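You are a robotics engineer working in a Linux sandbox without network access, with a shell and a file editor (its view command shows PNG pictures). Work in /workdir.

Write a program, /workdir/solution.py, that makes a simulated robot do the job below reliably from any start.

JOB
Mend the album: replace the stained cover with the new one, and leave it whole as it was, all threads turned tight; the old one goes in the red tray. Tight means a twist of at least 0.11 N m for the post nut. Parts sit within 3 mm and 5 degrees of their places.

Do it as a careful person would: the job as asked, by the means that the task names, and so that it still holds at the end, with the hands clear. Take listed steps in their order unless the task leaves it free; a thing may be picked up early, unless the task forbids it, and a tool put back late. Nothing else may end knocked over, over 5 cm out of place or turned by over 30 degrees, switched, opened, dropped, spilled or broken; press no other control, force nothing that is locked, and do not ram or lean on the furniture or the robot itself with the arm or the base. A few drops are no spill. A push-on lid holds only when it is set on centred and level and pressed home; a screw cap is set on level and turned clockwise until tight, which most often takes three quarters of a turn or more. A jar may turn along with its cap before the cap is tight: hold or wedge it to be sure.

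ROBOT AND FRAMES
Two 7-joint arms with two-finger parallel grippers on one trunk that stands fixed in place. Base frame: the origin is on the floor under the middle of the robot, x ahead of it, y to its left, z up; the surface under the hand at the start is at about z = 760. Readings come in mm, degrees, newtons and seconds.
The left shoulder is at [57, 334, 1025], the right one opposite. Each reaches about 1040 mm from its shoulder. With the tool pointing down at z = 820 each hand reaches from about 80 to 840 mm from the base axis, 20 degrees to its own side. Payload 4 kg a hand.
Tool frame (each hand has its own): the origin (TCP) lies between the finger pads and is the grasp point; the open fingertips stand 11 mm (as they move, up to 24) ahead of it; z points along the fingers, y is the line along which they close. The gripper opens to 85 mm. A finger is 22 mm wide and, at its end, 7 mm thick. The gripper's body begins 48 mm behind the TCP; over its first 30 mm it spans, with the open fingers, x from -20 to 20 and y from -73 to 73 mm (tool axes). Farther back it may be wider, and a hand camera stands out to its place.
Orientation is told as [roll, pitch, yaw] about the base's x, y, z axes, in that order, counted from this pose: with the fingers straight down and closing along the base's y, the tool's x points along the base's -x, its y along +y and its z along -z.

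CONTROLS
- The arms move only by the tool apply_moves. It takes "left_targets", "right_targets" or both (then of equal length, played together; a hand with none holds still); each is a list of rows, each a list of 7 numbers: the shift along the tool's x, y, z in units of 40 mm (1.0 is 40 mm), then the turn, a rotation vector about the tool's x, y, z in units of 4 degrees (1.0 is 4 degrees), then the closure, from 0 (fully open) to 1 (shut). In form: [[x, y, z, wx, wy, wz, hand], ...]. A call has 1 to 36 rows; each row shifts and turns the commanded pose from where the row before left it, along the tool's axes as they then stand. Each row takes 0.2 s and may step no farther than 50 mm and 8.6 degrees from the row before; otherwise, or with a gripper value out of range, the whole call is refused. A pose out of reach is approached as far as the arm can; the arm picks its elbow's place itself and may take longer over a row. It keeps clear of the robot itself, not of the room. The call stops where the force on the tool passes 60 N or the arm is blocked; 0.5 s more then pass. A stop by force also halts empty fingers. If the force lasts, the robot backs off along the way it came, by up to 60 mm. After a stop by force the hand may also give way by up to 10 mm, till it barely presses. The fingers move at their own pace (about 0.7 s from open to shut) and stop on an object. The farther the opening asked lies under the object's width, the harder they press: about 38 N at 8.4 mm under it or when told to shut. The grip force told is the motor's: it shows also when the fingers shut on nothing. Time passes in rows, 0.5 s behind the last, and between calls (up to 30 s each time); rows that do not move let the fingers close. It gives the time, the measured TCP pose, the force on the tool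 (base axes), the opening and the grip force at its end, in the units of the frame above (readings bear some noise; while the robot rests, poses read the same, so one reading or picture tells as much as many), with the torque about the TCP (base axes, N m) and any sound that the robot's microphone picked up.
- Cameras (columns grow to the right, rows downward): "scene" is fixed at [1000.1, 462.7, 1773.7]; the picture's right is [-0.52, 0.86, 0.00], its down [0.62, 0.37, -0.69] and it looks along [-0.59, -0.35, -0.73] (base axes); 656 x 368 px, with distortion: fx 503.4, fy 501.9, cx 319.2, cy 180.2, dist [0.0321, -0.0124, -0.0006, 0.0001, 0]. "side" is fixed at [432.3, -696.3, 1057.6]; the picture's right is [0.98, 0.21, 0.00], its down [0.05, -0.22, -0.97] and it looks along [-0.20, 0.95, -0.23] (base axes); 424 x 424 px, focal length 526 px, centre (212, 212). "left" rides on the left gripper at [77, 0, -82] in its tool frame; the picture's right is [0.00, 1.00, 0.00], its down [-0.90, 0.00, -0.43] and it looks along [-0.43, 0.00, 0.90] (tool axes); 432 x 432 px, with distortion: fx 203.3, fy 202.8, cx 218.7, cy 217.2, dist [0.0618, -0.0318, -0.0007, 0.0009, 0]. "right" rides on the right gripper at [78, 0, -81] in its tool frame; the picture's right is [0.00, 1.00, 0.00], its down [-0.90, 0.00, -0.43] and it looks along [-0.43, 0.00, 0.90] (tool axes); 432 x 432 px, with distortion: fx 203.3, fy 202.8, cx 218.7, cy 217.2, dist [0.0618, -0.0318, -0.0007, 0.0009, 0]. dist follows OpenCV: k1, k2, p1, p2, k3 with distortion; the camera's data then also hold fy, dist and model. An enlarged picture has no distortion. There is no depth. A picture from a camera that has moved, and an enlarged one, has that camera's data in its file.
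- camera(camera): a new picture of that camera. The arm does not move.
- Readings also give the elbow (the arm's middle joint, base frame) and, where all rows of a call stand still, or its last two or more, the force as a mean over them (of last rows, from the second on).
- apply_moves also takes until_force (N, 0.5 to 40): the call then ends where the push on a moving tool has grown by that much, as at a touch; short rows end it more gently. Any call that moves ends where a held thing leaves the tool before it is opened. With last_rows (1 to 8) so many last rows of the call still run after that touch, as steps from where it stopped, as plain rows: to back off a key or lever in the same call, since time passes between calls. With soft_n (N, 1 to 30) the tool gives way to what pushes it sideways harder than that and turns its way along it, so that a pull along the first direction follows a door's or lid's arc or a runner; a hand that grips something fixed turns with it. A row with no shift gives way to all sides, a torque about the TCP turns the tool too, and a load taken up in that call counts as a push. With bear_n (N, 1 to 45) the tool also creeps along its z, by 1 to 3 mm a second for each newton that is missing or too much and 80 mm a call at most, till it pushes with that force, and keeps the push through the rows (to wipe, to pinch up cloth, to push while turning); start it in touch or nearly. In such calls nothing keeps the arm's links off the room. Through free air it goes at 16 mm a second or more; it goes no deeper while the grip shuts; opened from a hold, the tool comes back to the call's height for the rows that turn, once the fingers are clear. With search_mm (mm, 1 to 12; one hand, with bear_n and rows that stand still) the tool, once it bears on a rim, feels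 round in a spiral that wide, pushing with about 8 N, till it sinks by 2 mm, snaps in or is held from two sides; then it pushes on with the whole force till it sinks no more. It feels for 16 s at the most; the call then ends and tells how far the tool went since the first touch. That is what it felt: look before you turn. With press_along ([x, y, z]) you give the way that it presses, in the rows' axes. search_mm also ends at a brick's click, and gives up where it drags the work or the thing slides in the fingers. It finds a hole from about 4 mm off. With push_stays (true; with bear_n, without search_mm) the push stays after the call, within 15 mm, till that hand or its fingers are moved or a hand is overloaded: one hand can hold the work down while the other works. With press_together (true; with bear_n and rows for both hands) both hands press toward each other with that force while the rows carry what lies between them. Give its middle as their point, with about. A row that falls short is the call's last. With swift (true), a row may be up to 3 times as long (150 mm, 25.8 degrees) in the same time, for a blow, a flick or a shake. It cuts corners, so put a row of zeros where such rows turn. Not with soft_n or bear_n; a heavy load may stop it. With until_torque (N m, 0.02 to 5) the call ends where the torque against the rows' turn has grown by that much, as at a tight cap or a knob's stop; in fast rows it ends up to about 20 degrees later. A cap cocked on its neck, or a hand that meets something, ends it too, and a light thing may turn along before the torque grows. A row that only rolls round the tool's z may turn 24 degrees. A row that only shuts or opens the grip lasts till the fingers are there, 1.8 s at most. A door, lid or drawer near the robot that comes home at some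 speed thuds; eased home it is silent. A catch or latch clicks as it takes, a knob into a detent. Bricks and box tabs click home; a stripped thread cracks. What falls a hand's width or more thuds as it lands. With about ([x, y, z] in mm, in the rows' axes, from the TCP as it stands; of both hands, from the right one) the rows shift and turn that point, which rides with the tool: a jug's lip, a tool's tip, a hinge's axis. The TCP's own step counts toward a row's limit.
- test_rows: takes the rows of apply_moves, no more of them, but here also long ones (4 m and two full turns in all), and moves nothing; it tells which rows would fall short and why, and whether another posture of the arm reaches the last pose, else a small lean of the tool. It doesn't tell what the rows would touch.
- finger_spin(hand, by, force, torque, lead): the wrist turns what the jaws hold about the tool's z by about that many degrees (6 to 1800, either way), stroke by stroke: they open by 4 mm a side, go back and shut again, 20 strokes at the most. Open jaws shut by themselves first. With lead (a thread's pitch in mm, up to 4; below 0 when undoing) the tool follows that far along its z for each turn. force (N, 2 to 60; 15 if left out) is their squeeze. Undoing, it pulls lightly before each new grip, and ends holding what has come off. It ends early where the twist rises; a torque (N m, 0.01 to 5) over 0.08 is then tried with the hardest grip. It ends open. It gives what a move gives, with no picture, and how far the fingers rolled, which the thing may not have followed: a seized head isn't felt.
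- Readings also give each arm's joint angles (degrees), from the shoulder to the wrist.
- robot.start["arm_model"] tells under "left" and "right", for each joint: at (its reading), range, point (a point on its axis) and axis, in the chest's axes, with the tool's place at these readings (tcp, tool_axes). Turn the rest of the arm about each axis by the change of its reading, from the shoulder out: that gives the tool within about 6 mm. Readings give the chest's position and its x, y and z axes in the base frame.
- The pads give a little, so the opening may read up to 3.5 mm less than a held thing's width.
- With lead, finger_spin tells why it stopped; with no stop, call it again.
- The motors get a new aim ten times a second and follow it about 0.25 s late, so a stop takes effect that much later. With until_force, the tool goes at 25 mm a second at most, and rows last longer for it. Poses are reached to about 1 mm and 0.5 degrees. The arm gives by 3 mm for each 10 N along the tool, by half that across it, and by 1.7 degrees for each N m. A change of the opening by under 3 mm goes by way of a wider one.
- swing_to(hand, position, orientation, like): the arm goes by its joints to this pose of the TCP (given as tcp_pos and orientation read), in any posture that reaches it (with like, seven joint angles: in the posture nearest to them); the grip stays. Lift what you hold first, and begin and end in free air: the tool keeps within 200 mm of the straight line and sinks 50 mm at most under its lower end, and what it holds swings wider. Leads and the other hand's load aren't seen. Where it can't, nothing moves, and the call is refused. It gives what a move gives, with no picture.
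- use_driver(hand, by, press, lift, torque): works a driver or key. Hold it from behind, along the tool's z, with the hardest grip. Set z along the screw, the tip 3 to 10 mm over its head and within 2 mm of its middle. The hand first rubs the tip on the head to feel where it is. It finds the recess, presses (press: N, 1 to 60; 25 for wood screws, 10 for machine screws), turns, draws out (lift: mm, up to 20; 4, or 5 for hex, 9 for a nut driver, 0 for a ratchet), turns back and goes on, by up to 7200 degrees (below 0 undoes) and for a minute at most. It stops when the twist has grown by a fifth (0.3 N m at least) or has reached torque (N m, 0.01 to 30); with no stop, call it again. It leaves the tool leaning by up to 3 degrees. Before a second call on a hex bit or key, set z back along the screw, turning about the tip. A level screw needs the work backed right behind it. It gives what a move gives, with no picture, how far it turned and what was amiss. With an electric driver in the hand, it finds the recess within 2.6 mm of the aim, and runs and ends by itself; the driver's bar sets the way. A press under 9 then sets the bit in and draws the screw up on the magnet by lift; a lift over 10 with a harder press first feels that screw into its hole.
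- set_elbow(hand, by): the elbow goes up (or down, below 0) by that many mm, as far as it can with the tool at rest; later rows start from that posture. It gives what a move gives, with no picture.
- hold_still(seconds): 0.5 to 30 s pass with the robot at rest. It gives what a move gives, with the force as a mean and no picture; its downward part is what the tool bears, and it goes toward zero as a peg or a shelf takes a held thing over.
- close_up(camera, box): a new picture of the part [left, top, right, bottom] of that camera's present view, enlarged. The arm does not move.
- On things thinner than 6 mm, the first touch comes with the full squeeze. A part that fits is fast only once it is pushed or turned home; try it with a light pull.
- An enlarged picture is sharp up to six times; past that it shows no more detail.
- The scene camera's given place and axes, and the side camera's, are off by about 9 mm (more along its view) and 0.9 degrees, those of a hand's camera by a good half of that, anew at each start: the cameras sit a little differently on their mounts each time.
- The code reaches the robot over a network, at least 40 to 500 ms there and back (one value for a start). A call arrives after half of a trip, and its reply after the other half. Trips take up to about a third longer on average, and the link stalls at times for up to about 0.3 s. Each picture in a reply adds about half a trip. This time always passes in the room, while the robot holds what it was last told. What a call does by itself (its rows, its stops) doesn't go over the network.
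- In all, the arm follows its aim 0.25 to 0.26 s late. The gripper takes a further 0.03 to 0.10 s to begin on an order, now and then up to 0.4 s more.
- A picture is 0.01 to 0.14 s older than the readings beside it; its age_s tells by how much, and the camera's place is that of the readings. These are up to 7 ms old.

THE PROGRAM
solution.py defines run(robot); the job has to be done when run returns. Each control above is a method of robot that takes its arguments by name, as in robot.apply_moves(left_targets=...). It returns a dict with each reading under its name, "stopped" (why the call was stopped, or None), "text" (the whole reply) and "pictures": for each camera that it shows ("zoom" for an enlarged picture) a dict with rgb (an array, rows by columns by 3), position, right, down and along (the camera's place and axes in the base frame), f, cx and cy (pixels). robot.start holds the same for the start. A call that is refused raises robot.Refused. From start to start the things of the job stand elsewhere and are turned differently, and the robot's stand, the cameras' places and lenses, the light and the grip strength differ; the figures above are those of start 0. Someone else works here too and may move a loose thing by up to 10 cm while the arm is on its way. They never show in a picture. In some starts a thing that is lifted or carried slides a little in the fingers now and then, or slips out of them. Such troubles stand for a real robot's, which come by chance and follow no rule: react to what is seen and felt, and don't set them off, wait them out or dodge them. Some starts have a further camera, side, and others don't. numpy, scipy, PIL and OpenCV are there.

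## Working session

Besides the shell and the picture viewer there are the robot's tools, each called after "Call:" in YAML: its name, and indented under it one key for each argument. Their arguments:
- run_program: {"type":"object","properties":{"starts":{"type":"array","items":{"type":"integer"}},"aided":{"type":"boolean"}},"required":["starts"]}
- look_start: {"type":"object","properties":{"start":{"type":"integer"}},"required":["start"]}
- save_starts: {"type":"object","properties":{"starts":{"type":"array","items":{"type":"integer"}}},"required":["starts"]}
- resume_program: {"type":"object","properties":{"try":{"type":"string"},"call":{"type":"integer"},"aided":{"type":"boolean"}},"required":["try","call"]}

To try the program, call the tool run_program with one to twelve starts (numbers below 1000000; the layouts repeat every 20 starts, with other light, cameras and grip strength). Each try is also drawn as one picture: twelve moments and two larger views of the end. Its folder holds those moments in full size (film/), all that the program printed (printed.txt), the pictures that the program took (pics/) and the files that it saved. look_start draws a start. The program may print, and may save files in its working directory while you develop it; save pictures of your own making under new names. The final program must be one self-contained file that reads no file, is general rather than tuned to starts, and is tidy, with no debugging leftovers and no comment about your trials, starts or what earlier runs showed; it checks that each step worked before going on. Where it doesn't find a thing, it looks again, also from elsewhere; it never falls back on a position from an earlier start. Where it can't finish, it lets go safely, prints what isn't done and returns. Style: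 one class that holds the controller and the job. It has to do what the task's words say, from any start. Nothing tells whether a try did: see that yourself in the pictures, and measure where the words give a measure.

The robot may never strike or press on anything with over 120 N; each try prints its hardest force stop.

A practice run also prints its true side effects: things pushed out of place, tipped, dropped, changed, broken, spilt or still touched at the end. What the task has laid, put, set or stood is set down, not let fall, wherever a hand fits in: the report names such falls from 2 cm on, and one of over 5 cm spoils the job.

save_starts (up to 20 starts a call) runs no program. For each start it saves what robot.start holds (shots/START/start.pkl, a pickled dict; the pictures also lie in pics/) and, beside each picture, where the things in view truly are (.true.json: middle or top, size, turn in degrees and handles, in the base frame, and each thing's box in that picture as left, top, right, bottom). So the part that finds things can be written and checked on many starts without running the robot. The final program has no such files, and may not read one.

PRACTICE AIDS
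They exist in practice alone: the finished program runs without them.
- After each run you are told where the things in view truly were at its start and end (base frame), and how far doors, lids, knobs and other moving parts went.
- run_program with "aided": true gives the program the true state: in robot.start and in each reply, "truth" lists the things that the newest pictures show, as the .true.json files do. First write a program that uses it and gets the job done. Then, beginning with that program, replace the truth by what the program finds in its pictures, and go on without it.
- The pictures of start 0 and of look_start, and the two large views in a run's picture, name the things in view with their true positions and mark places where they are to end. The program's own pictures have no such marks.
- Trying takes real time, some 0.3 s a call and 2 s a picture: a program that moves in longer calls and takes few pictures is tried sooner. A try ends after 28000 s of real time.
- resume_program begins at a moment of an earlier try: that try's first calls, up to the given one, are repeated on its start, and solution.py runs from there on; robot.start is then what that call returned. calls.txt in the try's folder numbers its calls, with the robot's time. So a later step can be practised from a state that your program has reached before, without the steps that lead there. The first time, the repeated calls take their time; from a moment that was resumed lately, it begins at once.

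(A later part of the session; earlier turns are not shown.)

```bash
cd /workdir && cat vis.py
```

```text
"""Mend a post-bound album: swap its stained cover for the new one.

The left hand does the work and finds everything with its own camera. A pose is a 4 x 4 frame,
a place is [x, y, z, roll, pitch, yaw], all in mm and degrees. A part's frame has its origin on
the part's underside, midway between the post holes, x along the spine and z up. The hand's
frame is the tool's, turned so that z points up the wrist and x away from the camera.
"""
import contextlib
import itertools
from types import SimpleNamespace

import cv2
import numpy as np
from scipy.optimize import least_squares
from scipy.spatial.transform import Rotation

X, Y, Z, ROLL, PITCH, YAW = range(6)
# Edges are those of a block, under an overhang, of a hole, of a round side, printed, or of a red area.
STEP, UNDER, RIM, FLANK, LINE, HUE = range(6)

FLIP = np.diag([-1.0, 1.0, -1.0])   # between the tool's axes and the hand's
TIP = 24.0                          # the fingertips below the TCP
POST_X = 42.0                       # the posts, from the middle of the spine
PAGES_TOP, BAR_TOP, STRIP_TOP, THREAD_TOP, POST_TOP = 22.0, 33.0, 39.0, 45.0, 48.0
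TRAY_FLOOR = 4.0


def frame(x=0.0, y=0.0, z=0.0, roll=0.0, pitch=0.0, yaw=0.0):
    pose = np.eye(4)
    pose[:3, :3] = Rotation.from_euler("xyz", [roll, pitch, yaw], degrees=True).as_matrix()
    pose[:3, 3] = x, y, z
    return pose


def place_of(pose, yaw_near=0.0):
    """The place of a pose, its yaw within half a turn of the given one."""
    pitch = np.degrees(np.arcsin(np.clip(-pose[2, 0], -1, 1)))
    roll, yaw = np.degrees(np.arctan2([pose[2, 1], pose[1, 0]], [pose[2, 2], pose[0, 0]]))
    return np.array([*pose[:3, 3], roll, pitch, yaw_near + wrap(yaw - yaw_near)])


def to_base(pose, points):
    return np.asarray(points, float) @ pose[:3, :3].T + pose[:3, 3]


def to_local(pose, points):
    return (np.asarray(points, float) - pose[:3, 3]) @ pose[:3, :3]


def moved(pose, x=0.0, y=0.0, z=0.0):
    """A pose shifted along the base's axes."""
    return frame(x, y, z) @ pose


def facing(pose, yaw):
    """The level pose at the same point with this yaw."""
    return frame(*pose[:3, 3], yaw=yaw)


def heading(pose):
    return place_of(pose)[YAW]


def lean(pose):
    return np.degrees(np.arccos(np.clip(pose[2, 2], -1, 1)))


def wrap(angle, period=360.0):
    return (angle + period / 2) % period - period / 2


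def apart(a, b):
    """The distance of two poses, seen from above."""
    return np.linalg.norm(a[:2, 3] - b[:2, 3])


def ramp(value, low, high):
    return np.clip((value - low) / (high - low), 0, 1)


def grid(*axes):
    return np.array(list(itertools.product(*axes)), float)


def path(corners, z, kind=STEP):
    """Edge samples as rows of point, tangent, the side (up or down) of their face, and kind."""
    samples = []
    for a, b in zip(corners, corners[1:]):
        length = np.hypot(*np.subtract(b, a))
        tangent = np.subtract(b, a) / length
        samples += [[*(a + tangent * s), z, *tangent, 0, 1, kind]
                    for s in np.linspace(2.5, length - 2.5, max(5, int(length / 4)))]
    return np.array(samples)


def rectangle(x0, x1, y0, y1, z, kind=STEP):
    return path([(x0, y0), (x1, y0), (x1, y1), (x0, y1), (x0, y0)], z, kind)


def ring(x, radius, z, count=16, side=1, kind=RIM):
    turns = np.arange(count) * 2 * np.pi / count
    return np.array([[x + radius * c, radius * s, z, -s, c, 0, side, kind]
                     for c, s in zip(np.cos(turns), np.sin(turns))])


def flanks(x, radius, z0, z1):
    """The two outlines of an upright cylinder; in place of a side they carry their radius."""
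    return np.array([[x, 0, z, 0, 0, 1, r, FLANK] for z in np.linspace(z0, z1, 8) for r in (-radius, radius)])


def post(x, foot):
    """A post that shows from the height foot upward."""
    return np.vstack([flanks(x, 3, foot + 2, POST_TOP - 2.5), ring(x, 3, POST_TOP - 2), ring(x, 2, POST_TOP)])


def holes(radius, z):
    return np.vstack([ring(-POST_X, radius, z), ring(POST_X, radius, z)])


def postures(*turns):
    return [frame()] + [frame(0, 0, 0, *turn) for turn in turns]


# A part is known by its edges, and by patches (colour, weight, x0, x1, y0, y1) at the height face
# whose weighted mean colours sum to more than likeness. It may have come to rest in any of its
# postures. Its boxes are what the hand must miss. Each axis may be off from the last sight of it by
# its doubt, or in the fingers by its play. The fingers close on its width with the TCP hold above
# its underside, at one of the offsets along x and one of the turns.
ALONG_SPINE = (0, 15, -15, 30, -30, 45, -45)
COVER_EDGES = np.vstack([rectangle(-64.4, 64.4, -87.3, -23.2, 3, LINE),
                         path([(-75, -12), (-75, -97.6), (75, -97.6), (75, -12)], 2.7),
                         path([(75, -12), (75, 12), (-75, 12), (-75, -12)], 10.4)])
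COVER_PATCHES = [("blue", 0.6, -72, 72, -96, -14), ("blue", -0.6, -84, 84, -107, 14),
                 ("red", 0.15, -73, 73, -11, 11), ("blue", -0.3, -73, 73, -10, 12)]
COVER = dict(boxes=[(-75, 75, -98, 12, 0, 3), (-75, 75, -12, 12, 0, 11)], face=5, period=360,
             postures=postures((14, 0), (-14, 0), (0, 12), (0, -12)),
             doubt=(6, 6, 1, 0, 0, 4), play=(3, 1, 2, 2, 3, 1.5),
             width=24.8, hold=28.5, offsets=ALONG_SPINE, turns=(0,))
NUT = SimpleNamespace(
    edges=np.vstack([ring(0, 10.73, 12.9, 48, 1, STEP), ring(0, 10.73, 2.9, 48, -1, STEP), flanks(0, 10.8, 4, 12),
                     ring(0, 3.35, 13, 36), ring(0, 3.35, 0, 36, -1), ring(0, 8.25, 0, 12, -1, UNDER)]),
    patches=[("brass", 0.5, -8, 8, -8, 8), ("brass", -0.5, -20, 20, -20, 20), ("wood", 0.8, -8, 8, -8, 8),
             ("wood", -0.8, -20, 20, -20, 20), ("busy", 1.2, -12, 12, -12, 12), ("busy", -1.2, -20, 20, -20, 20)],
    likeness=0.15, postures=postures((180, 0), *[(0, 90, yaw) for yaw in range(0, 360, 30)]),
    boxes=[(-11, 11, -11, 11, 0, 13)], face=10, period=0,
    doubt=(3, 3, 0, 0, 0, 0), play=(2, 0.7, 0, 0, 0, 0),
    width=21.2, hold=28.0, offsets=(0, 6, -6), turns=range(0, 360, 15))
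PARTS = {
    "new cover": SimpleNamespace(
        edges=np.vstack([COVER_EDGES, holes(4.15, 11)]),
        patches=COVER_PATCHES + [("blue", 0.4, -45, 15, -80, -35)], likeness=0.45, **COVER),
    "stained cover": SimpleNamespace(
        edges=COVER_EDGES,
        patches=COVER_PATCHES + [("light", 0.2, -45, 15, -80, -35), ("blue", -0.7, -45, 15, -80, -35),
                                 ("blue", 0.3, 48, 72, -94, -16), ("blue", 0.2, -72, -60, -94, -16)],
        likeness=0.38, **COVER),
    "album": SimpleNamespace(
        edges=np.vstack([rectangle(-71, 71, -94, 10.2, PAGES_TOP),
                         post(-POST_X, PAGES_TOP), post(POST_X, PAGES_TOP)]),
        patches=[("light", 2.0, -71, 71, -94, 10), ("light", -2.0, -84, 84, -107, 23),
                 ("brass", 0.5, -48, -36, -6, 6), ("brass", 0.5, 36, 48, -6, 6)], likeness=0.3,
        boxes=[(-75, 75, -98, 12, 0, PAGES_TOP)] + [(x - 3, x + 3, -3, 3, 0, POST_TOP) for x in (-POST_X, POST_X)],
        face=PAGES_TOP, period=360, postures=postures(), doubt=(7, 7, 0, 0, 0, 4)),
    "strip": SimpleNamespace(
        edges=np.vstack([rectangle(-62, 62, -9, 9, 5.2), holes(3.44, 5)]),
        patches=[("wood", 1.6, -61, 61, -8, 8), ("wood", -1.6, -72, 72, -18, 18)], likeness=0.25,
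        boxes=[(-62, 62, -9, 9, 0, 6)], face=6, period=180,
        postures=postures((0, 14), (0, -14), (30, 0), (-30, 0)),
        doubt=(4, 4, 1, 0, 0, 3), play=(3, 1, 2, 0, 3, 1.5),
        width=18.0, hold=25.2, offsets=ALONG_SPINE, turns=(0,)),
    "near nut": NUT,
    "far nut": NUT,
    "tray": SimpleNamespace(
        edges=np.vstack([path([(-84, -75), (84, -75)], 20, HUE), path([(95, -64), (95, 64)], 20, HUE),
                         path([(84, 75), (-84, 75)], 20, HUE), path([(-95, 64), (-95, -64)], 20, HUE)]),
        patches=[("red", 2.6, -96, 96, -76, 76), ("red", -1.1, -76, 76, -56, 56),
                 ("red", -1.0, -120, 120, -100, 100)], likeness=0.45,
        boxes=[(-95, 95, -75, 75, 0, TRAY_FLOOR), (-95, 95, -75, -71, 0, 22), (-95, 95, 71, 75, 0, 22),
               (-95, -91, -75, 75, 0, 22), (91, 95, -75, 75, 0, 22)],
        face=18, period=180, postures=postures(), doubt=(7, 7, 0, 0, 0, 3)),
    "cover rest": SimpleNamespace(
        boxes=[(-54, -44, -88, 2, 0, 12), (44, 54, -88, 2, 0, 12), (-54, 54, -49, -37, 0, 12)]),
}
# Standing on its long edge, the strip shows another face; ON_EDGE is its own frame in this model.
STRIP_ON_EDGE = SimpleNamespace(
    edges=rectangle(-62, 62, -3, 3, 17.5),
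    patches=[("wood", 1, -61, 61, -2, 2), ("wood", -1, -61, 61, 5, 12), ("wood", -1, -61, 61, -12, -5)], likeness=0.3,
    boxes=[(-62, 62, -3, 3, 0, 18)], face=18, period=180, postures=postures((0, 10), (0, -10)),
    doubt=(3, 1, 2, 0, 0, 2))
ON_EDGE = frame(0, 3, 9, roll=90)


def corners_of(part):
    return np.vstack([grid(box[0:2], box[2:4], box[4:6]) for box in part.boxes])


def middle_of(part):
    corners = corners_of(part)
    return (corners.min(0) + corners.max(0)) / 2


def fill(boxes, spacing):
    """Points that fill boxes."""
    return np.vstack([grid(*[np.linspace(low, high, 2 + int((high - low) / spacing))
                             for low, high in zip(box[::2], box[1::2])]) for box in boxes])


def camera_of(picture):
    camera = frame(*picture["position"])
    camera[:3, :3] = Rotation.from_matrix(np.transpose([picture[k] for k in ("right", "down", "along")])).as_matrix()
    return camera


def make_view(picture, mount, hand, opening, load):
    """A picture with its camera, the hand, and the load as its pose in the hand and its part."""
    return SimpleNamespace(rgb=picture["rgb"].astype(np.float32) / 255, camera=camera_of(picture) @ mount,
                           focal=picture["f"], centre=np.array([picture["cx"], picture["cy"]]) - 0.5,
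                           hand=hand, opening=opening, load=load, filtered={})


def corrected(view, error):
    """The same view with its camera moved by an error of its mount."""
    return SimpleNamespace(**{**vars(view), "camera": view.camera @ error})


def project(view, points):
    local = to_local(view.camera, points)
    return view.focal * local[..., :2] / np.maximum(local[..., 2:], 1) + view.centre


def in_sight(view, points):
    """Which points lie in the picture and are hidden neither by the gripper nor by its load."""
    pixels = project(view, points)
    seen = ((pixels > 2) & (pixels < np.array(view.rgb.shape[1::-1]) - 3)).all(-1)
    eye = to_local(view.hand, view.camera[:3, 3])
    ray = to_local(view.hand, points) - eye
    for x, lowest, gap in ((-12, -TIP, view.opening / 2), (12, -TIP, view.opening / 2),
                           (-20, 12, view.opening / 2), (-20, 42, 0)):
        reach = (x - eye[X]) / np.maximum(ray[..., X], 1e-6)
        hit = eye + ray * reach[..., None]
        seen &= ~((reach < 1) & (hit[..., Z] > lowest - 1) & (abs(hit[..., Y]) > gap - 1.5))
    if view.load is not None:
        in_hand, part = view.load
        eye, ray = to_local(in_hand, eye), ray @ in_hand[:3, :3]
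        hit = eye + ray * ((part.face - eye[Z]) / np.minimum(ray[..., Z], -1e-6))[..., None]
        x0, x1, y0, y1 = np.add(part.boxes[0][:4], [-6, 6, -4, 4])
        seen &= ~((x0 < hit[..., X]) & (hit[..., X] < x1) & (y0 < hit[..., Y]) & (hit[..., Y] < y1))
    return seen


def colours_at(view, points):
    """How much (0 to 1) of each colour the picture shows at a sheet of points; nil where not seen."""
    rgb = cv2.remap(cv2.GaussianBlur(view.rgb, (0, 0), 0.7), project(view, points).astype(np.float32),
                    None, cv2.INTER_LINEAR)
    r, g, b = np.moveaxis(rgb, -1, 0)
    dark, bright = np.percentile(view.rgb[::4, ::4, 1], [35, 99])
    dark = min(dark, 0.45 * bright)
    light = ramp((g - dark) / (bright - dark), 0.22, 0.42)
    red, warmth = ramp((r - g) / (r + g + 0.08), 0.15, 0.21), (r - b) / (r + b + 0.08)
    seen = in_sight(view, points)
    table_warmth = np.median(warmth[seen & (light == 0)]) if np.any(seen & (light == 0)) else 0
    colours = {"blue": ramp(-warmth, 0.06, 0.14), "red": red, "light": light,
               "brass": ramp((g - b) / (g + b + 0.2), 0.18, 0.3), "wood": light * ramp(warmth, 0.04, 0.1) * (1 - red),
               "busy": ramp(np.linalg.norm(np.gradient(rgb, axis=(0, 1)), axis=(0, 3)), 0.03, 0.1),
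               "seen": 1.0, "bare": (abs(warmth - table_warmth) < 0.1) & (light < 0.8)}
    return {name: (share * seen).astype(np.float32) for name, share in colours.items()}


def sheet(x0, x1, y0, y1, z, grain):
    x, y = np.mgrid[x0:x1 + grain:grain, y0:y1 + grain:grain]
    return np.stack([x, y, np.full(x.shape, z)], -1)


def likeness(view, part, pose):
    return sum(weight * colours_at(view, to_base(pose, sheet(*area, part.face, 2.0)))[colour].mean()
               for colour, weight, *area in part.patches)


def colour_scores(views, part, points, grain):
    """For a part's face at each of a sheet of points: the best likeness of the colours, and its yaw."""
    shown = [colours_at(view, points) for view in views]
    colours = {name: sum(each[name] for each in shown) for name in shown[0]}
    half = int(1.35 * np.abs([patch[2:] for patch in part.patches]).max() / grain)
    offsets = sheet(-half, half, -half, half, 0, 1) * grain
    yaws, scores = np.arange(-part.period / 2, part.period / 2 + 1, 5.0), []
    for yaw in yaws:
        u, v, _ = np.moveaxis(to_local(frame(yaw=yaw), offsets), -1, 0)
        kernels = {}
        for colour, weight, x0, x1, y0, y1 in part.patches:
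            inside = ((x0 <= u) & (u <= x1) & (y0 <= v) & (v <= y1)).astype(np.float32)
            kernels[colour] = kernels.get(colour, 0) + inside * (weight / inside.sum())
        scores.append(sum(cv2.filter2D(colours[colour] / np.maximum(colours["seen"], 1), -1, kernel,
                                       borderType=cv2.BORDER_CONSTANT) for colour, kernel in kernels.items()))
    return np.max(scores, axis=0), yaws[np.argmax(scores, axis=0)]


def rough_poses(views, part, centre, reach, heights):
    """Level poses, within reach of a centre, where the colours are like the part's; the likeliest first."""
    size = np.abs([patch[2:] for patch in part.patches]).max()
    grain, span = (1.5 if part is NUT else 3.0), reach + 1.35 * size
    x, y = centre[:2]
    points = np.array([sheet(x - span, x + span, y - span, y + span, z + part.face, grain) for z in heights])
    scores, yaws = np.stack([colour_scores(views, part, layer, grain) for layer in points], axis=1)
    scores[np.linalg.norm(points[..., :2] - (x, y), axis=-1) > reach] = -1
    found = []
    while scores.max() > part.likeness and len(found) < 6:
        top = np.unravel_index(scores.argmax(), scores.shape)
        found.append(frame(*points[top] - (0, 0, part.face), yaw=yaws[top]))
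        scores[np.linalg.norm(points[..., :2] - points[top][:2], axis=-1) < 0.7 * size] = -1
    return found


def facing_edges(view, edges, pose):
    """The edge samples that face the camera, with the flanks moved out to the outline."""
    side, kind = edges[:, 6], edges[:, 7]
    to_eye = to_local(pose, view.camera[:3, 3]) - edges[:, :3]
    to_eye /= np.linalg.norm(to_eye, axis=1, keepdims=True)
    sideways = np.cross(edges[:, 3:6], to_eye)
    aslant = np.linalg.norm(sideways, axis=1) + 1e-9
    shifted = edges.copy()
    shifted[:, :3] += sideways * ((kind == FLANK) * side / aslant)[:, None]
    wall_shows = (sideways[:, Z] < -0.15) & ((kind == STEP) | (kind == UNDER) & (to_eye[:, Z] < 0.5))
    return shifted[np.where(kind == FLANK, aslant > 0.25, (side * to_eye[:, Z] > 0.15) | wall_shows)]


def visible_edges(view, edges, pose):
    """The model's edges that this view shows: points in the part, normals in the picture, kinds."""
    edges = facing_edges(view, edges, pose)
    edges = edges[in_sight(view, to_base(pose, edges[:, :3]))]
    along = (project(view, to_base(pose, edges[:, :3] + 0.1 * edges[:, 3:6]))
             - project(view, to_base(pose, edges[:, :3])))
    return edges[:, :3], along[:, ::-1] * [1, -1] / (np.linalg.norm(along, axis=1, keepdims=True) + 1e-9), edges[:, 7]


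def edge_image(view, kind, blur):
    """For each pixel, the quadratic form that tells an edge's strength from its normal."""
    if (kind, blur) not in view.filtered:
        red, green = view.rgb[..., [0, 0]], view.rgb[..., [1, 1]]
        image = (red - green) / (red + green + 0.08) if kind == HUE else view.rgb
        gy, gx = np.gradient(cv2.GaussianBlur(image, (0, 0), blur) * blur, axis=(0, 1))
        if kind == LINE:
            (rxy, rxx), ryy = np.gradient(gx[..., 0] * blur), np.gradient(gy[..., 0] * blur, axis=0)
            view.filtered[kind, blur] = -2 * np.dstack([rxx, 2 * rxy, ryy])
        else:
            view.filtered[kind, blur] = np.dstack([(gx * gx).sum(2), 2 * (gx * gy).sum(2), (gy * gy).sum(2)])
    return view.filtered[kind, blur]


def edge_strength(view, pixels, normals, kinds, blur):
    """How clearly (0 to 1) an edge with each sample's normal runs through each of its pixels."""
    kinds = np.where(kinds < LINE, STEP, kinds)
    form = np.c_[normals[:, 0] ** 2, normals.prod(1), normals[:, 1] ** 2][:, None]
    strength = np.zeros(pixels.shape[:2])
    for kind in np.unique(kinds):
        rows = kinds == kind
        values = cv2.remap(edge_image(view, kind, blur), pixels[rows].astype(np.float32), None, cv2.INTER_CUBIC)
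        strength[rows] = np.maximum((values * form[rows]).sum(2), 0) ** (1 if kind == LINE else 0.5)
    return strength / (strength + 0.04)


def search(views, edges, pose, spreads):
    """The pose with the clearest edges, by ever narrower random samples about the best so far."""
    random = np.random.default_rng(0)
    best = random.normal(0, spreads, (40, 6))
    best -= best.mean(0)
    for _ in range(12):
        changes = random.multivariate_normal(best.mean(0), 1.2 * np.cov(best.T), 400)
        turns = Rotation.from_euler("xyz", changes[:, 3:], degrees=True).as_matrix()
        score = -0.002 * np.sum((changes / np.maximum(spreads, 1e-3)) ** 2, axis=1)
        for view in views:
            points, normals, kind = visible_edges(view, edges, pose @ frame(*best.mean(0)))
            if len(points):
                pixels = project(view, to_base(pose, (turns @ points.T).transpose(2, 0, 1) + changes[:, :3]))
                blur = float(np.clip(round(np.median(pixels.std(1)) / 3), 1, 4))
                score += edge_strength(view, pixels, normals, kind, blur).mean(0) / len(views)
        best = changes[np.argsort(score)[-30:]]
    return pose @ frame(*best[-1])


def match(view, edges, pose, window):
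    """For each visible edge sample, the strongest edge within window pixels across it."""
    points, normals, kind = visible_edges(view, edges, pose)
    if not len(points):
        return points, normals, normals, kind
    pixels = project(view, to_base(pose, points))
    offsets = np.arange(-window, window + 0.25, 0.5)
    strength = edge_strength(view, pixels[:, None] + offsets[:, None] * normals[:, None], normals, kind, 1.0)
    peak = (strength * (1 - 0.15 * (offsets / window) ** 2)).argmax(1)
    inner = np.clip(peak, 1, len(offsets) - 2)
    a, b, c = [strength[np.arange(len(inner)), inner + k] for k in (-1, 0, 1)]
    shift = offsets[inner] + np.clip(0.25 * (a - c) / np.minimum(a - 2 * b + c, -1e-6), -0.5, 0.5)
    return points, normals, pixels + shift[:, None] * normals, b * ((peak == inner) & (b > 0.15))


def solve(views, matches, pose, spreads, camera_spreads):
    """Least squares for the pose and for an error that all the views' cameras share."""
    spreads = np.r_[spreads, camera_spreads].astype(float)
    free = np.flatnonzero(spreads)

    def unpack(values):
        change = np.zeros(12)
        change[free] = values
        return pose @ frame(*change[:6]), frame(*change[6:])

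    def misses(values):
        tried, error = unpack(values)
        found = [0.3 * values / spreads[free]]
        for view, (points, normals, pixels, weight) in zip(views, matches):
            miss = project(corrected(view, error), to_base(tried, points)) - pixels
            found.append(np.sum(miss * normals, axis=1) * weight)
        return np.concatenate(found)

    start = np.zeros(len(free))
    if any(camera_spreads):
        start = least_squares(misses, start).x
    return unpack(least_squares(misses, start, loss="cauchy", f_scale=0.4, max_nfev=30).x)


def agreement(view, edges, pose):
    """The share of the visible edges that the picture bears out; nil when few are visible."""
    points, _, pixels, weight = match(view, edges, pose, 3.0)
    if len(points) <= 0.3 * len(facing_edges(view, edges, pose)):
        return 0.0
    miss = np.linalg.norm(project(view, to_base(pose, points)) - pixels, axis=1)
    scale = view.focal / np.linalg.norm(pose[:3, 3] - view.camera[:3, 3])
    return float(np.mean((weight > 0.15) & (miss < max(1.0, 0.3 * scale))))


def fit(views, edges, pose, spreads):
    """The pose that fits the views, and how well in the best two. Spreads tell how far each axis may be off."""
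    found, slack = [], np.multiply((0.5, 0.5, 0, 0, 0, 0), len(views) > 2)
    for start in (pose, search(views, edges, pose, spreads)):
        seen = views
        for window in (4.0, 3.0, 2.0):
            start, error = solve(seen, [match(view, edges, start, window) for view in seen], start, spreads, slack)
            seen = [corrected(view, error) for view in seen]
        found.append((start, np.mean(sorted(agreement(view, edges, start) for view in seen)[-2:])))
    return max(found, key=lambda result: result[1])


def fit_postures(views, part, spot, table):
    """The best fit of a part near a level pose, whichever way it has come to rest there."""
    middle, found = frame(*middle_of(part)), []
    spreads = np.add(part.doubt, (1, 1, 4, 7, 7, 0) if len(part.postures) > 1 else 0)
    for posture in part.postures:
        start = spot @ middle @ posture @ np.linalg.inv(middle)
        pose, agreed = fit(views, part.edges, start, spreads)
        astray = lean(np.linalg.inv(start) @ pose) > 30 or to_base(pose, part.edges[:, :3])[:, Z].min() < table - 2
        found.append((pose, 0 if astray else agreed - (0.04 if found else 0)))
        pose, agreed = max(found, key=lambda result: result[1])
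        if len(found) > 1 and agreed > 0.85:
            break
    if lean(pose) < 8:
        level, level_agreed = fit(views, part.edges, facing(pose, heading(pose)), part.doubt)
        if level_agreed > agreed - 0.05:
            return level, level_agreed
    return pose, agreed
```

```bash
cd /workdir && sed -n 1,430p job.py
```

```text
TABLE_GUESS = 760.0
SHOULDER, REACH = np.array([57.0, 334.0]), 700.0
OUTLOOKS = [(450, 50), (420, 230), (420, -130), (560, 100), (330, 20)]
STROKE_CW, STROKE_CCW = -20.0, 268.0   # the yaws between which the wrist turns a nut
STROKE_RISE = 0.8                      # how far such a stroke moves the nut along its post
TIGHT = 0.14                           # N m, with a margin over the twist that the job asks for
TOPPLED = 30.0                         # the lean from which a nut has to be righted
NUT_MIDDLE = np.array([0.0, 0.0, 8.0])
LEVEL = np.array([1, 1, 1, 0, 0, 1])   # takes the lean out of a place
# Where each hand waits (x, y, yaw), and the joint angles that put its elbow outward there.
STANCES = {"left": ((450, 150, 0), [-10, 25, -50, 80, 20, 85, 135]),
           "right": ((340, -520, -90), [-60, 5, -30, 95, 3, 80, 120])}
WRIST_BEND, WRIST_ROLL = 5, 6          # among the joint angles
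TRIES = 8
SEATS = {"album": frame(), "stained cover": frame(z=PAGES_TOP), "new cover": frame(z=PAGES_TOP),
         "strip": frame(z=BAR_TOP), "near nut": frame(-POST_X, 0, STRIP_TOP), "far nut": frame(POST_X, 0, STRIP_TOP)}
IN_TRAY = frame(0, 35, TRAY_FLOOR)
GRIPPER_BODY = fill([(-20, 20, -55, 55, 35, 80), (-37, 54, -37, 37, 83, 97), (-92, -62, -22, 22, 80, 98),
                     (-45, 45, -45, 45, 140, 150)], 20)
LINE_OF_SIGHT = np.linspace((-14, 0, -8), (-38, 0, 28), 7)   # from what lies between the fingers toward the camera


def hand_points(opening):
    """Points, in the hand's frame, that fill the two fingers, the gripper's body and the line of sight."""
    fingers = [[x, side * (opening / 2 + share * (7 if height < 7 else 10.5 + 0.43 * height)), height - TIP]
               for x, side, share, height in grid(np.linspace(-11, 11, 5), (-1, 1), np.linspace(0, 1, 5),
                                                  (0, 7, 14, 21, 28, 35, 45))]
    return np.vstack([fingers, GRIPPER_BODY, LINE_OF_SIGHT])


def kept_above(hand, floor):
    """A pose of the hand, raised if need be so that the fingertips' corners stay above a height."""
    return moved(hand, z=max(0, floor - to_base(hand, grid((-11, 11), (0,), (-TIP,)))[:, Z].min()))


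def sideways_yaws(point):
    """Yaws at which the arm can lean the hand either way over a point."""
    outward = np.degrees(np.arctan2(*(point[:2] - SHOULDER)[::-1]))
    return [outward + side + turn for turn in (0, 20, -20) for side in (90, 270)]


def toppled(name, pose):
    return PARTS[name] is NUT and lean(pose) > TOPPLED


def grasps(name, pose):
    """Poses of the hand in which it can hold a part, the better ones first."""
    part = PARTS[name]
    if not toppled(name, pose):
        return [pose @ frame(yaw=turn) @ frame(offset, 0, part.hold) for offset in part.offsets for turn in part.turns]
    middle, floor = to_base(pose, NUT_MIDDLE), to_base(pose, NUT.edges[:, :3])[:, Z].min()
    if lean(pose) < 180 - TOPPLED:
        ways = [(0, np.degrees(np.arctan2(-pose[Y, Z], -pose[X, Z])), offset) for offset in part.offsets]
    else:
        ways = [(-40, yaw, 5) for yaw in sideways_yaws(middle)] + [(0, *way) for way in grid(part.turns, part.offsets)]
    return [kept_above(frame(*middle, pitch=pitch, yaw=yaw) @ frame(offset, 0, TIP - 4), floor + 1.2)
            for pitch, yaw, offset in ways]


class AlbumMender:
    """The controller and the job. A step that goes wrong raises RuntimeError and is tried afresh."""

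    def __init__(self, robot):
        self.robot = robot
        self.table = TABLE_GUESS
        self.poses = {}              # where each part was last known to be
        self.unsure = set()          # the parts that may lie otherwise by now
        self.fallen = set()          # the parts that have slipped out of the fingers
        self.top = "stained cover"   # the layer by which the album is recognised
        self.load = None             # the part in the fingers, ...
        self.in_hand = None          # ... its pose there ...
        self.home = None             # ... and where it can be set down
        self.closure = 0.0
        self.read(robot.start)
        self.mount = np.eye(4)       # how the camera truly sits, against what it reports
        self.lens = make_view(robot.start["pictures"]["left"], self.mount, self.hand, 0, None)
        self.eye = np.linalg.inv(self.hand) @ self.lens.camera

    # ----- moving -----

    def read(self, reply):
        self.reply = reply
        self.hand = frame(*reply["left_tcp_pos"], *reply["left_orientation"])
        self.aim = place_of(self.hand, 170 - reply["left_joint angles"][WRIST_ROLL])
        if self.load:
            self.poses[self.load] = self.hand @ self.in_hand

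    def rows_to(self, place, step=30.0):
        """Rows from the aim to a place, which becomes the aim."""
        change = place - self.aim
        count = int(np.ceil(max(np.linalg.norm(change[:3]) / step, abs(change[3:]).sum() / 8.2, 1e-9)))
        rows = []
        for _ in range(count):
            move = np.linalg.inv(frame(*self.aim)) @ frame(*(self.aim + change / count))
            self.aim = self.aim + change / count
            turn = Rotation.from_matrix(move[:3, :3]).as_rotvec(degrees=True)
            rows.append([*(FLIP @ move[:3, 3] / 40), *(FLIP @ turn / 4), self.closure])
        return rows

    def rows_by(self, shift, step=30.0):
        return self.rows_to(self.aim + [*shift, 0, 0, 0], step)

    def rows_up(self, by, step=30.0):
        return self.rows_by((0, 0, by), step)

    def rows_easing(self):
        """Rows that take back what the arm has given under its push."""
        return self.rows_up(np.clip(0.35 * self.reply["left_contact_force"][Z], 0, 4))

    def rows_opening(self, opening):
        """A row that moves the fingers to an opening; 0 is the full grip."""
        self.closure = float(np.clip(0.99 - opening / 88.5, 0, 1)) if opening else 1.0
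        return self.pause(1)

    def rows_twisting(self, yaw, rate=24.0):
        """Rows that roll the hand about its own axis to a yaw, by rate degrees each."""
        turn, self.aim[YAW] = yaw - self.aim[YAW], yaw
        count = int(abs(turn) / rate) + 1
        return [[0, 0, 0, 0, 0, -turn / count / 4, self.closure]] * count

    def pause(self, count):
        return [[0, 0, 0, 0, 0, 0, self.closure]] * count

    def play(self, rows, **options):
        """Play rows; tell whether they ended at a touch or twist that the options were set for."""
        for first in range(0, len(rows), 36):
            self.read(self.robot.apply_moves(left_targets=np.array(rows[first:first + 36]).tolist(), **options))
            stopped = self.reply["stopped"]
            if self.load and ("left the tool" in str(stopped)
                              or self.reply["left_opening"] < PARTS[self.load].width - 6):
                name, self.load = self.load, None
                self.unsure.add(name)
                self.fallen.add(name)
                raise RuntimeError(f"the {name} slipped out of the fingers")
            if stopped and ("until_force" in options or "until_torque" in options):
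                return True
            if stopped:
                raise RuntimeError(stopped)
        return False

    def swing(self, hand):
        """Bring an arm into its stance, the hand high over the table."""
        (x, y, yaw), joints = STANCES[hand]
        self.read(self.robot.swing_to(hand=hand, position=[x, y, self.table + 320], orientation=[0, 0, yaw],
                                      like=joints))

    def set_opening(self, opening):
        self.play(self.rows_opening(opening))

    def safe_height(self):
        """The TCP's height at which the hand and its load pass over everything."""
        if not self.load:
            return self.table + 100
        return self.table + POST_TOP + 10 - to_base(self.in_hand, corners_of(PARTS[self.load]))[:, Z].min()

    def rise(self, step=15.0):
        self.play(self.rows_up(max(self.safe_height() - self.aim[Z], 0), step) + self.pause(1))

    def fly(self, place):
        """Go to a place with the hand level and high enough; tell whether the arm got there unbent."""
        rise = self.safe_height() - self.aim[Z]
        self.play((self.rows_up(rise, 15) if rise > 1 else []) + self.rows_to(self.aim * LEVEL)
                  + self.rows_to(place * LEVEL) + self.rows_to(place) + self.pause(1))
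        return abs(self.aim - place).max() < 12 and self.reply["left_joint angles"][WRIST_BEND] > 0

    def travel(self, target):
        """Go to a pose, from a fresh stance if the arm is cramped; below the safe height, feel the way."""
        place, safe = place_of(target, 135), self.safe_height()
        above = place.copy()
        above[Z] = max(place[Z], safe)
        if not self.fly(above):
            self.play(self.rows_up(max(self.table + 250 - self.aim[Z], 0)))
            self.swing("left")
            self.fly(above)
        if place[Z] < safe - 1 and self.play(self.rows_to(place, 5) + self.pause(1), until_force=4):
            raise RuntimeError("something is in the hand's way")

    def settle(self, target, tolerance):
        """Correct the hand's pose until the fingertips are within tolerance of their aim."""
        for bound in np.linspace(tolerance, tolerance + 0.4, 10):
            error = place_of(target, self.aim[YAW]) - self.aim
            miss = to_base(target, [0, 0, -TIP]) - to_base(self.hand, [0, 0, -TIP])
            if np.linalg.norm(miss[:2]) < bound and abs(miss[Z]) < 0.8 and abs(error[3:]).max() < 0.4:
                return
            error[3:] *= abs(error[3:]) > 0.25
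            self.play(self.rows_to(self.aim + error * (0.7 if np.linalg.norm(miss) < 1.5 else 1)) + self.pause(2))
        if np.linalg.norm(miss) > 2:
            raise RuntimeError("the hand does not reach its place")

    def feel_down(self, depth, slow, down=(0, 0, -1)):
        """Go straight down, the last part slowly; tell whether that ended at a touch."""
        fast = self.rows_by(np.multiply(down, depth - slow), 5) if depth > slow else []
        return self.play(fast + self.rows_by(np.multiply(down, min(depth, slow)), 2), until_force=2.5)

    def release(self, name):
        """Open the fingers just clear of a part and lift them off it."""
        self.load = None
        self.play(self.rows_easing() + self.rows_opening(PARTS[name].width + 8))
        self.rise()

    # ----- seeing -----

    def look(self, points=None):
        """A view from where the hand is, enlarged to hold the points."""
        size = len(self.lens.rgb)
        side, corner = size, np.zeros(2)
        if points is not None:
            self.lens.camera = self.hand @ self.eye @ self.mount
            pixels = project(self.lens, points).clip(0, size)
            side = int(np.clip(np.ptp(pixels, axis=0).max() + 24, size / 6, size))
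            corner = np.clip((pixels.min(0) + pixels.max(0) - side) / 2, 0, size - side)
        left, top = corner.astype(int).tolist()
        picture = self.robot.close_up(camera="left", box=[left, top, left + side, top + side])["pictures"]["zoom"]
        hand = camera_of(picture) @ np.linalg.inv(self.eye)
        load = (self.in_hand, PARTS[self.load]) if self.load else None
        return make_view(picture, self.mount, hand, self.reply["left_opening"], load)

    def look_at(self, name, pose):
        return self.look(to_base(pose, corners_of(PARTS[name])))

    def stand_over(self, point, yaw, height=0.0, aside=0.0):
        """Bring the camera above a point, the TCP at a height over the table or else at the safe one."""
        z = max(self.table + height, self.safe_height())
        ahead = -self.eye[X, 3] - 0.2 * (z + self.eye[Z, 3] - point[Z])
        offset = to_base(frame(*point, yaw=yaw), [ahead, aside, 0])[:2] - SHOULDER
        offset *= min(1, np.sqrt(REACH ** 2 - (z - self.table) ** 2) / np.linalg.norm(offset))
        self.travel(frame(*(SHOULDER + offset), z, yaw=yaw))

    def views_round(self, point, size, height=0.0):
        """Views from four sides of all that lies within size of a point."""
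        views = []
        if not self.load:
            self.set_opening(85)
        first = 0 if self.aim[YAW] < 135 else 180
        for yaw, aside in ((first, -60), (first, 60), (first + 90, 60), (first + 90, -60)):
            self.stand_over(point, yaw, height, aside)
            views.append(self.look(point + to_base(frame(yaw=yaw), grid((-size, size), (-size, size), (0,)))))
        return views

    def survey(self, x, y):
        """A view of the table from high up."""
        if not self.load:
            self.set_opening(85)
        self.travel(frame(x, y, self.table + 320))
        return self.look()

    def recognise(self, name):
        """Whether a picture from here shows the part about where it should be; if so, note its pose."""
        part = PARTS[name]
        pose, agreed = fit([self.look_at(name, self.poses[name])], part.edges, self.poses[name], part.doubt)
        if agreed > 0.62:
            self.poses[name] = pose
        return agreed > 0.62

    def apart_from_others(self, name, pose):
        """Whether a pose is not that of another part of the same shape."""
        return all(apart(pose, known) > 15 or abs(pose[Z, 3] - known[Z, 3]) > 10
                   for other, known in self.poses.items()
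                   if other != name and PARTS[other].boxes == PARTS[name].boxes)

    def sightings(self, name):
        """Rough poses of a part, from one outlook after another."""
        for x, y in OUTLOOKS:
            poses = rough_poses([self.survey(x, y)], PARTS[name], (x, y), 330, [self.table + 10])
            yield from [pose for pose in poses if np.linalg.norm(pose[:2, 3] - SHOULDER) < REACH + 60
                        and self.apart_from_others(name, pose)][:2]

    def candidates(self, name, guess):
        """Poses that a part may have near a guess, each with how well close views bear it out."""
        part = PARTS[name]
        centre = np.r_[to_base(guess, middle_of(part))[:2], self.table + 10]
        views = self.views_round(centre, 90 + part.boxes[0][1] / 2, 150)
        heights = self.table + np.arange(0, 48 if len(part.postures) > 1 else 1, 6)
        spots = rough_poses(views, part, guess[:3, 3], 110, heights)
        for spot in [spot for spot in spots if self.apart_from_others(name, spot)][:3]:
            closer = self.views_round(to_base(spot, NUT_MIDDLE), 15) if part is NUT else views
            yield fit_postures(closer, part, spot, self.table)
        if name == "strip":
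            for spot in rough_poses(views, STRIP_ON_EDGE, guess[:3, 3], 110, heights)[:2]:
                pose, agreed = fit_postures(views, STRIP_ON_EDGE, spot, self.table)
                yield pose @ ON_EDGE, agreed - 0.1

    def examine(self, name, guess):
        """Whether the part is found near a guess, however it lies; if so, note its pose."""
        part, pose, best = PARTS[name], None, 0.7
        for fitted, agreed in self.candidates(name, guess):
            if agreed > best and self.apart_from_others(name, fitted):
                pose, best = fitted, agreed
            if best > 0.8:
                break
        if pose is None:
            return False
        if part is NUT and lean(pose) < 0.1 and pose[Z, 3] < self.table + 1.2:
            pose[Z, 3] = self.table
        if part.period == 180 and abs(wrap(heading(pose) - heading(self.poses.get(name, frame())))) > 90:
            pose = pose @ frame(yaw=180)
        self.poses[name] = pose
        self.unsure.discard(name)
        return True

    def find(self, name):
        """Look for a part where it should be, then round about there, then all over the table."""
        part, last = PARTS[name], self.poses.get(name)
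        if last is not None and name not in self.unsure:
            middle = to_base(last, middle_of(part))
            if name == "tray":   # from beside it, so that a cover in the hand does not hide it
                self.stand_over(middle, heading(last) + 180, 150, -110)
            else:
                self.stand_over(middle, self.aim[YAW] if part is NUT else heading(last))
            if self.recognise(name):
                return
            print(f"The {name} is not where it was; looking for it.")
        guesses = itertools.chain([] if last is None else [last], self.sightings(name))
        if not any(self.examine(name, guess) for guess in guesses):
            raise LookupError(f"the {name} is nowhere to be seen")

    def on_album(self, name):
        """Whether the part was last seen with the posts through it."""
        holes_at = [[0, 0, 0]] if PARTS[name] is NUT else [[-POST_X, 0, 0], [POST_X, 0, 0]]
        off = to_local(self.poses["album"] @ SEATS[name], to_base(self.poses[name], holes_at)) - holes_at
        return bool(np.all(abs(off - [0, 0, 3]) < [5, 5, 5]) and lean(self.poses[name]) < 12)

    def move_album(self, pose):
        """Note a new pose of the album, and with it of the strip and nuts that ride on it."""
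        album = frame(*pose[:2, 3], self.table, yaw=heading(pose))
        for name in ("strip", "near nut", "far nut"):
            if name not in self.poses:
                self.poses[name] = album @ SEATS[name]
            elif self.on_album(name):
                self.poses[name] = album @ np.linalg.inv(self.poses["album"]) @ self.poses[name]
        self.poses["album"], self.poses[self.top] = album, album @ SEATS[self.top]

    def find_album(self):
        album = self.poses["album"]
        self.find(self.top)
        seen, self.poses["album"] = self.poses[self.top], album
        self.move_album(seen)

    def sight_posts(self, pose, offsets, foot):
        """The exact pose of posts at these offsets from a pose on the table, showing from foot up."""
        edges = np.vstack([post(x, foot) for x in offsets])
        spreads = (1.5, 1.5, 0, 0, 0, 1.5 if len(offsets) > 1 else 0)
        pose, agreed = fit([self.look(to_base(pose, edges[:, :3]))], edges, pose, spreads)
        if agreed < 0.5:
            raise RuntimeError("the posts do not show where they should be")
        return pose

    def sight_load(self):
        """See how the load lies in the fingers."""
        part = PARTS[self.load]
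        view = self.look_at(self.load, self.poses[self.load])
        view.load = None
        for spreads in (part.play, np.add(part.play, (5, 2, 4, 5, 8, 3))):
            pose, agreed = fit([view], part.edges, self.poses[self.load], spreads)
            if agreed > 0.65:
                self.poses[self.load], self.in_hand = pose, np.linalg.inv(view.hand) @ pose
                return
        raise RuntimeError(f"the {self.load} lies askew in the fingers")

    def front_edge(self):
        """How near the robot the table is known to reach."""
        return min(to_base(self.poses[name], corners_of(PARTS[name]))[:, X].min()
                   for name in ("album", "tray", "cover rest") if name in self.poses)

    def free_spots(self, name):
        """Poses on bare table near the album with room for a part and the fingers, the best first."""
        grain, half = 4.0, 18
        points = sheet(self.front_edge(), 760, -400, 560, self.table, grain)
        from_album = abs(to_local(self.poses["album"], points) - middle_of(PARTS["album"]))
        bare = colours_at(self.survey(*OUTLOOKS[0]), points)["bare"] * np.any(from_album[..., :2] > (90, 70), axis=-1)
        room = cv2.distanceTransform(np.pad(bare, 1).astype(np.uint8), cv2.DIST_L2, 5)[1:-1, 1:-1] * grain
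        room[np.linalg.norm(points[..., :2] - SHOULDER, axis=-1) > REACH + 10] = 0
        way = np.linalg.norm(points - self.poses["album"][:3, 3], axis=-1)
        length, width, _ = corners_of(PARTS[name]).max(0)
        yaws, scores = range(-30, 150, 15), []
        for yaw in yaws:
            u, v, _ = np.moveaxis(abs(to_local(frame(yaw=yaw), sheet(-half, half, -half, half, 0, 1) * grain)), -1, 0)
            shape = ((u <= length) & (v <= width) | (u <= 12) & (v <= width + 20)).astype(np.uint8)
            margin = cv2.erode(room, shape, borderType=cv2.BORDER_CONSTANT, borderValue=0)
            scores.append(np.where(margin > 0, np.minimum(margin, 18) - 0.04 * way, -np.inf))
        scores, spots = np.array(scores), []
        while scores.max() > -np.inf and len(spots) < 25:
            turn, *best = np.unravel_index(scores.argmax(), scores.shape)
            spots.append(frame(*points[tuple(best)], yaw=yaws[turn]))
            scores[:, np.linalg.norm(points - spots[-1][:3, 3], axis=-1) < 25] = -np.inf
        if not spots:
            raise RuntimeError(f"there is no free place for the {name}")
        return spots

    # ----- picking and placing -----

    def clearance(self, points, name):
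        """How far (4 at most) points stay to the side of all parts but one; -20 if they enter the table."""
        gap = 4.0 if points[:, Z].min() > self.table - 0.5 else -20.0
        for other, pose in self.poses.items():
            x, y, z = to_local(pose, points).T
            for x0, x1, y0, y1, _, top in PARTS[other].boxes if other != name else []:
                gap = np.max([x0 - x, x - x1, y0 - y, y - y1], axis=0)[z < top - 0.5].min(initial=gap)
        return gap

    def roomiest(self, name, hands, opening):
        """The first of these poses of the hand that has the most clearance, and that clearance."""
        points = hand_points(opening)
        return max(((hand, self.clearance(to_base(hand, points), name)) for hand in hands), key=lambda pair: pair[1])

    def best_grasp(self, name, pose):
        return self.roomiest(name, grasps(name, pose), PARTS[name].width + 8)

    def approach(self, name, hand, gap=4.0):
        """Lower the fingers to a gap on each side of a part, after a last look; tell whether they got there."""
        grasp = np.linalg.inv(self.poses[name]) @ hand
        self.set_opening(PARTS[name].width + 2 * gap)
        self.travel(hand @ frame(z=18))
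        if not toppled(name, self.poses[name]) and not self.recognise(name):
            raise RuntimeError(f"the {name} is no longer under the hand")
        hand = self.poses[name] @ grasp
        self.settle(hand @ frame(z=15), 0.8)
        self.feel_down(to_local(hand, self.aim[:3])[Z], 8, -hand[:3, Z])
        return to_local(hand, self.aim[:3])[Z] < 2.5

    def grip(self, name):
        """Shut the fingers on a part, which squares it up between them."""
        self.set_opening(0)
        if abs(self.reply["left_opening"] - PARTS[name].width) > 2.5:
            raise RuntimeError(f"the fingers have not caught the {name}")
        self.home, self.in_hand = self.poses[name].copy(), np.linalg.inv(self.hand) @ self.poses[name]
        if not toppled(name, self.home):
            self.in_hand = frame(self.in_hand[X, 3], 0, self.in_hand[Z, 3])
```

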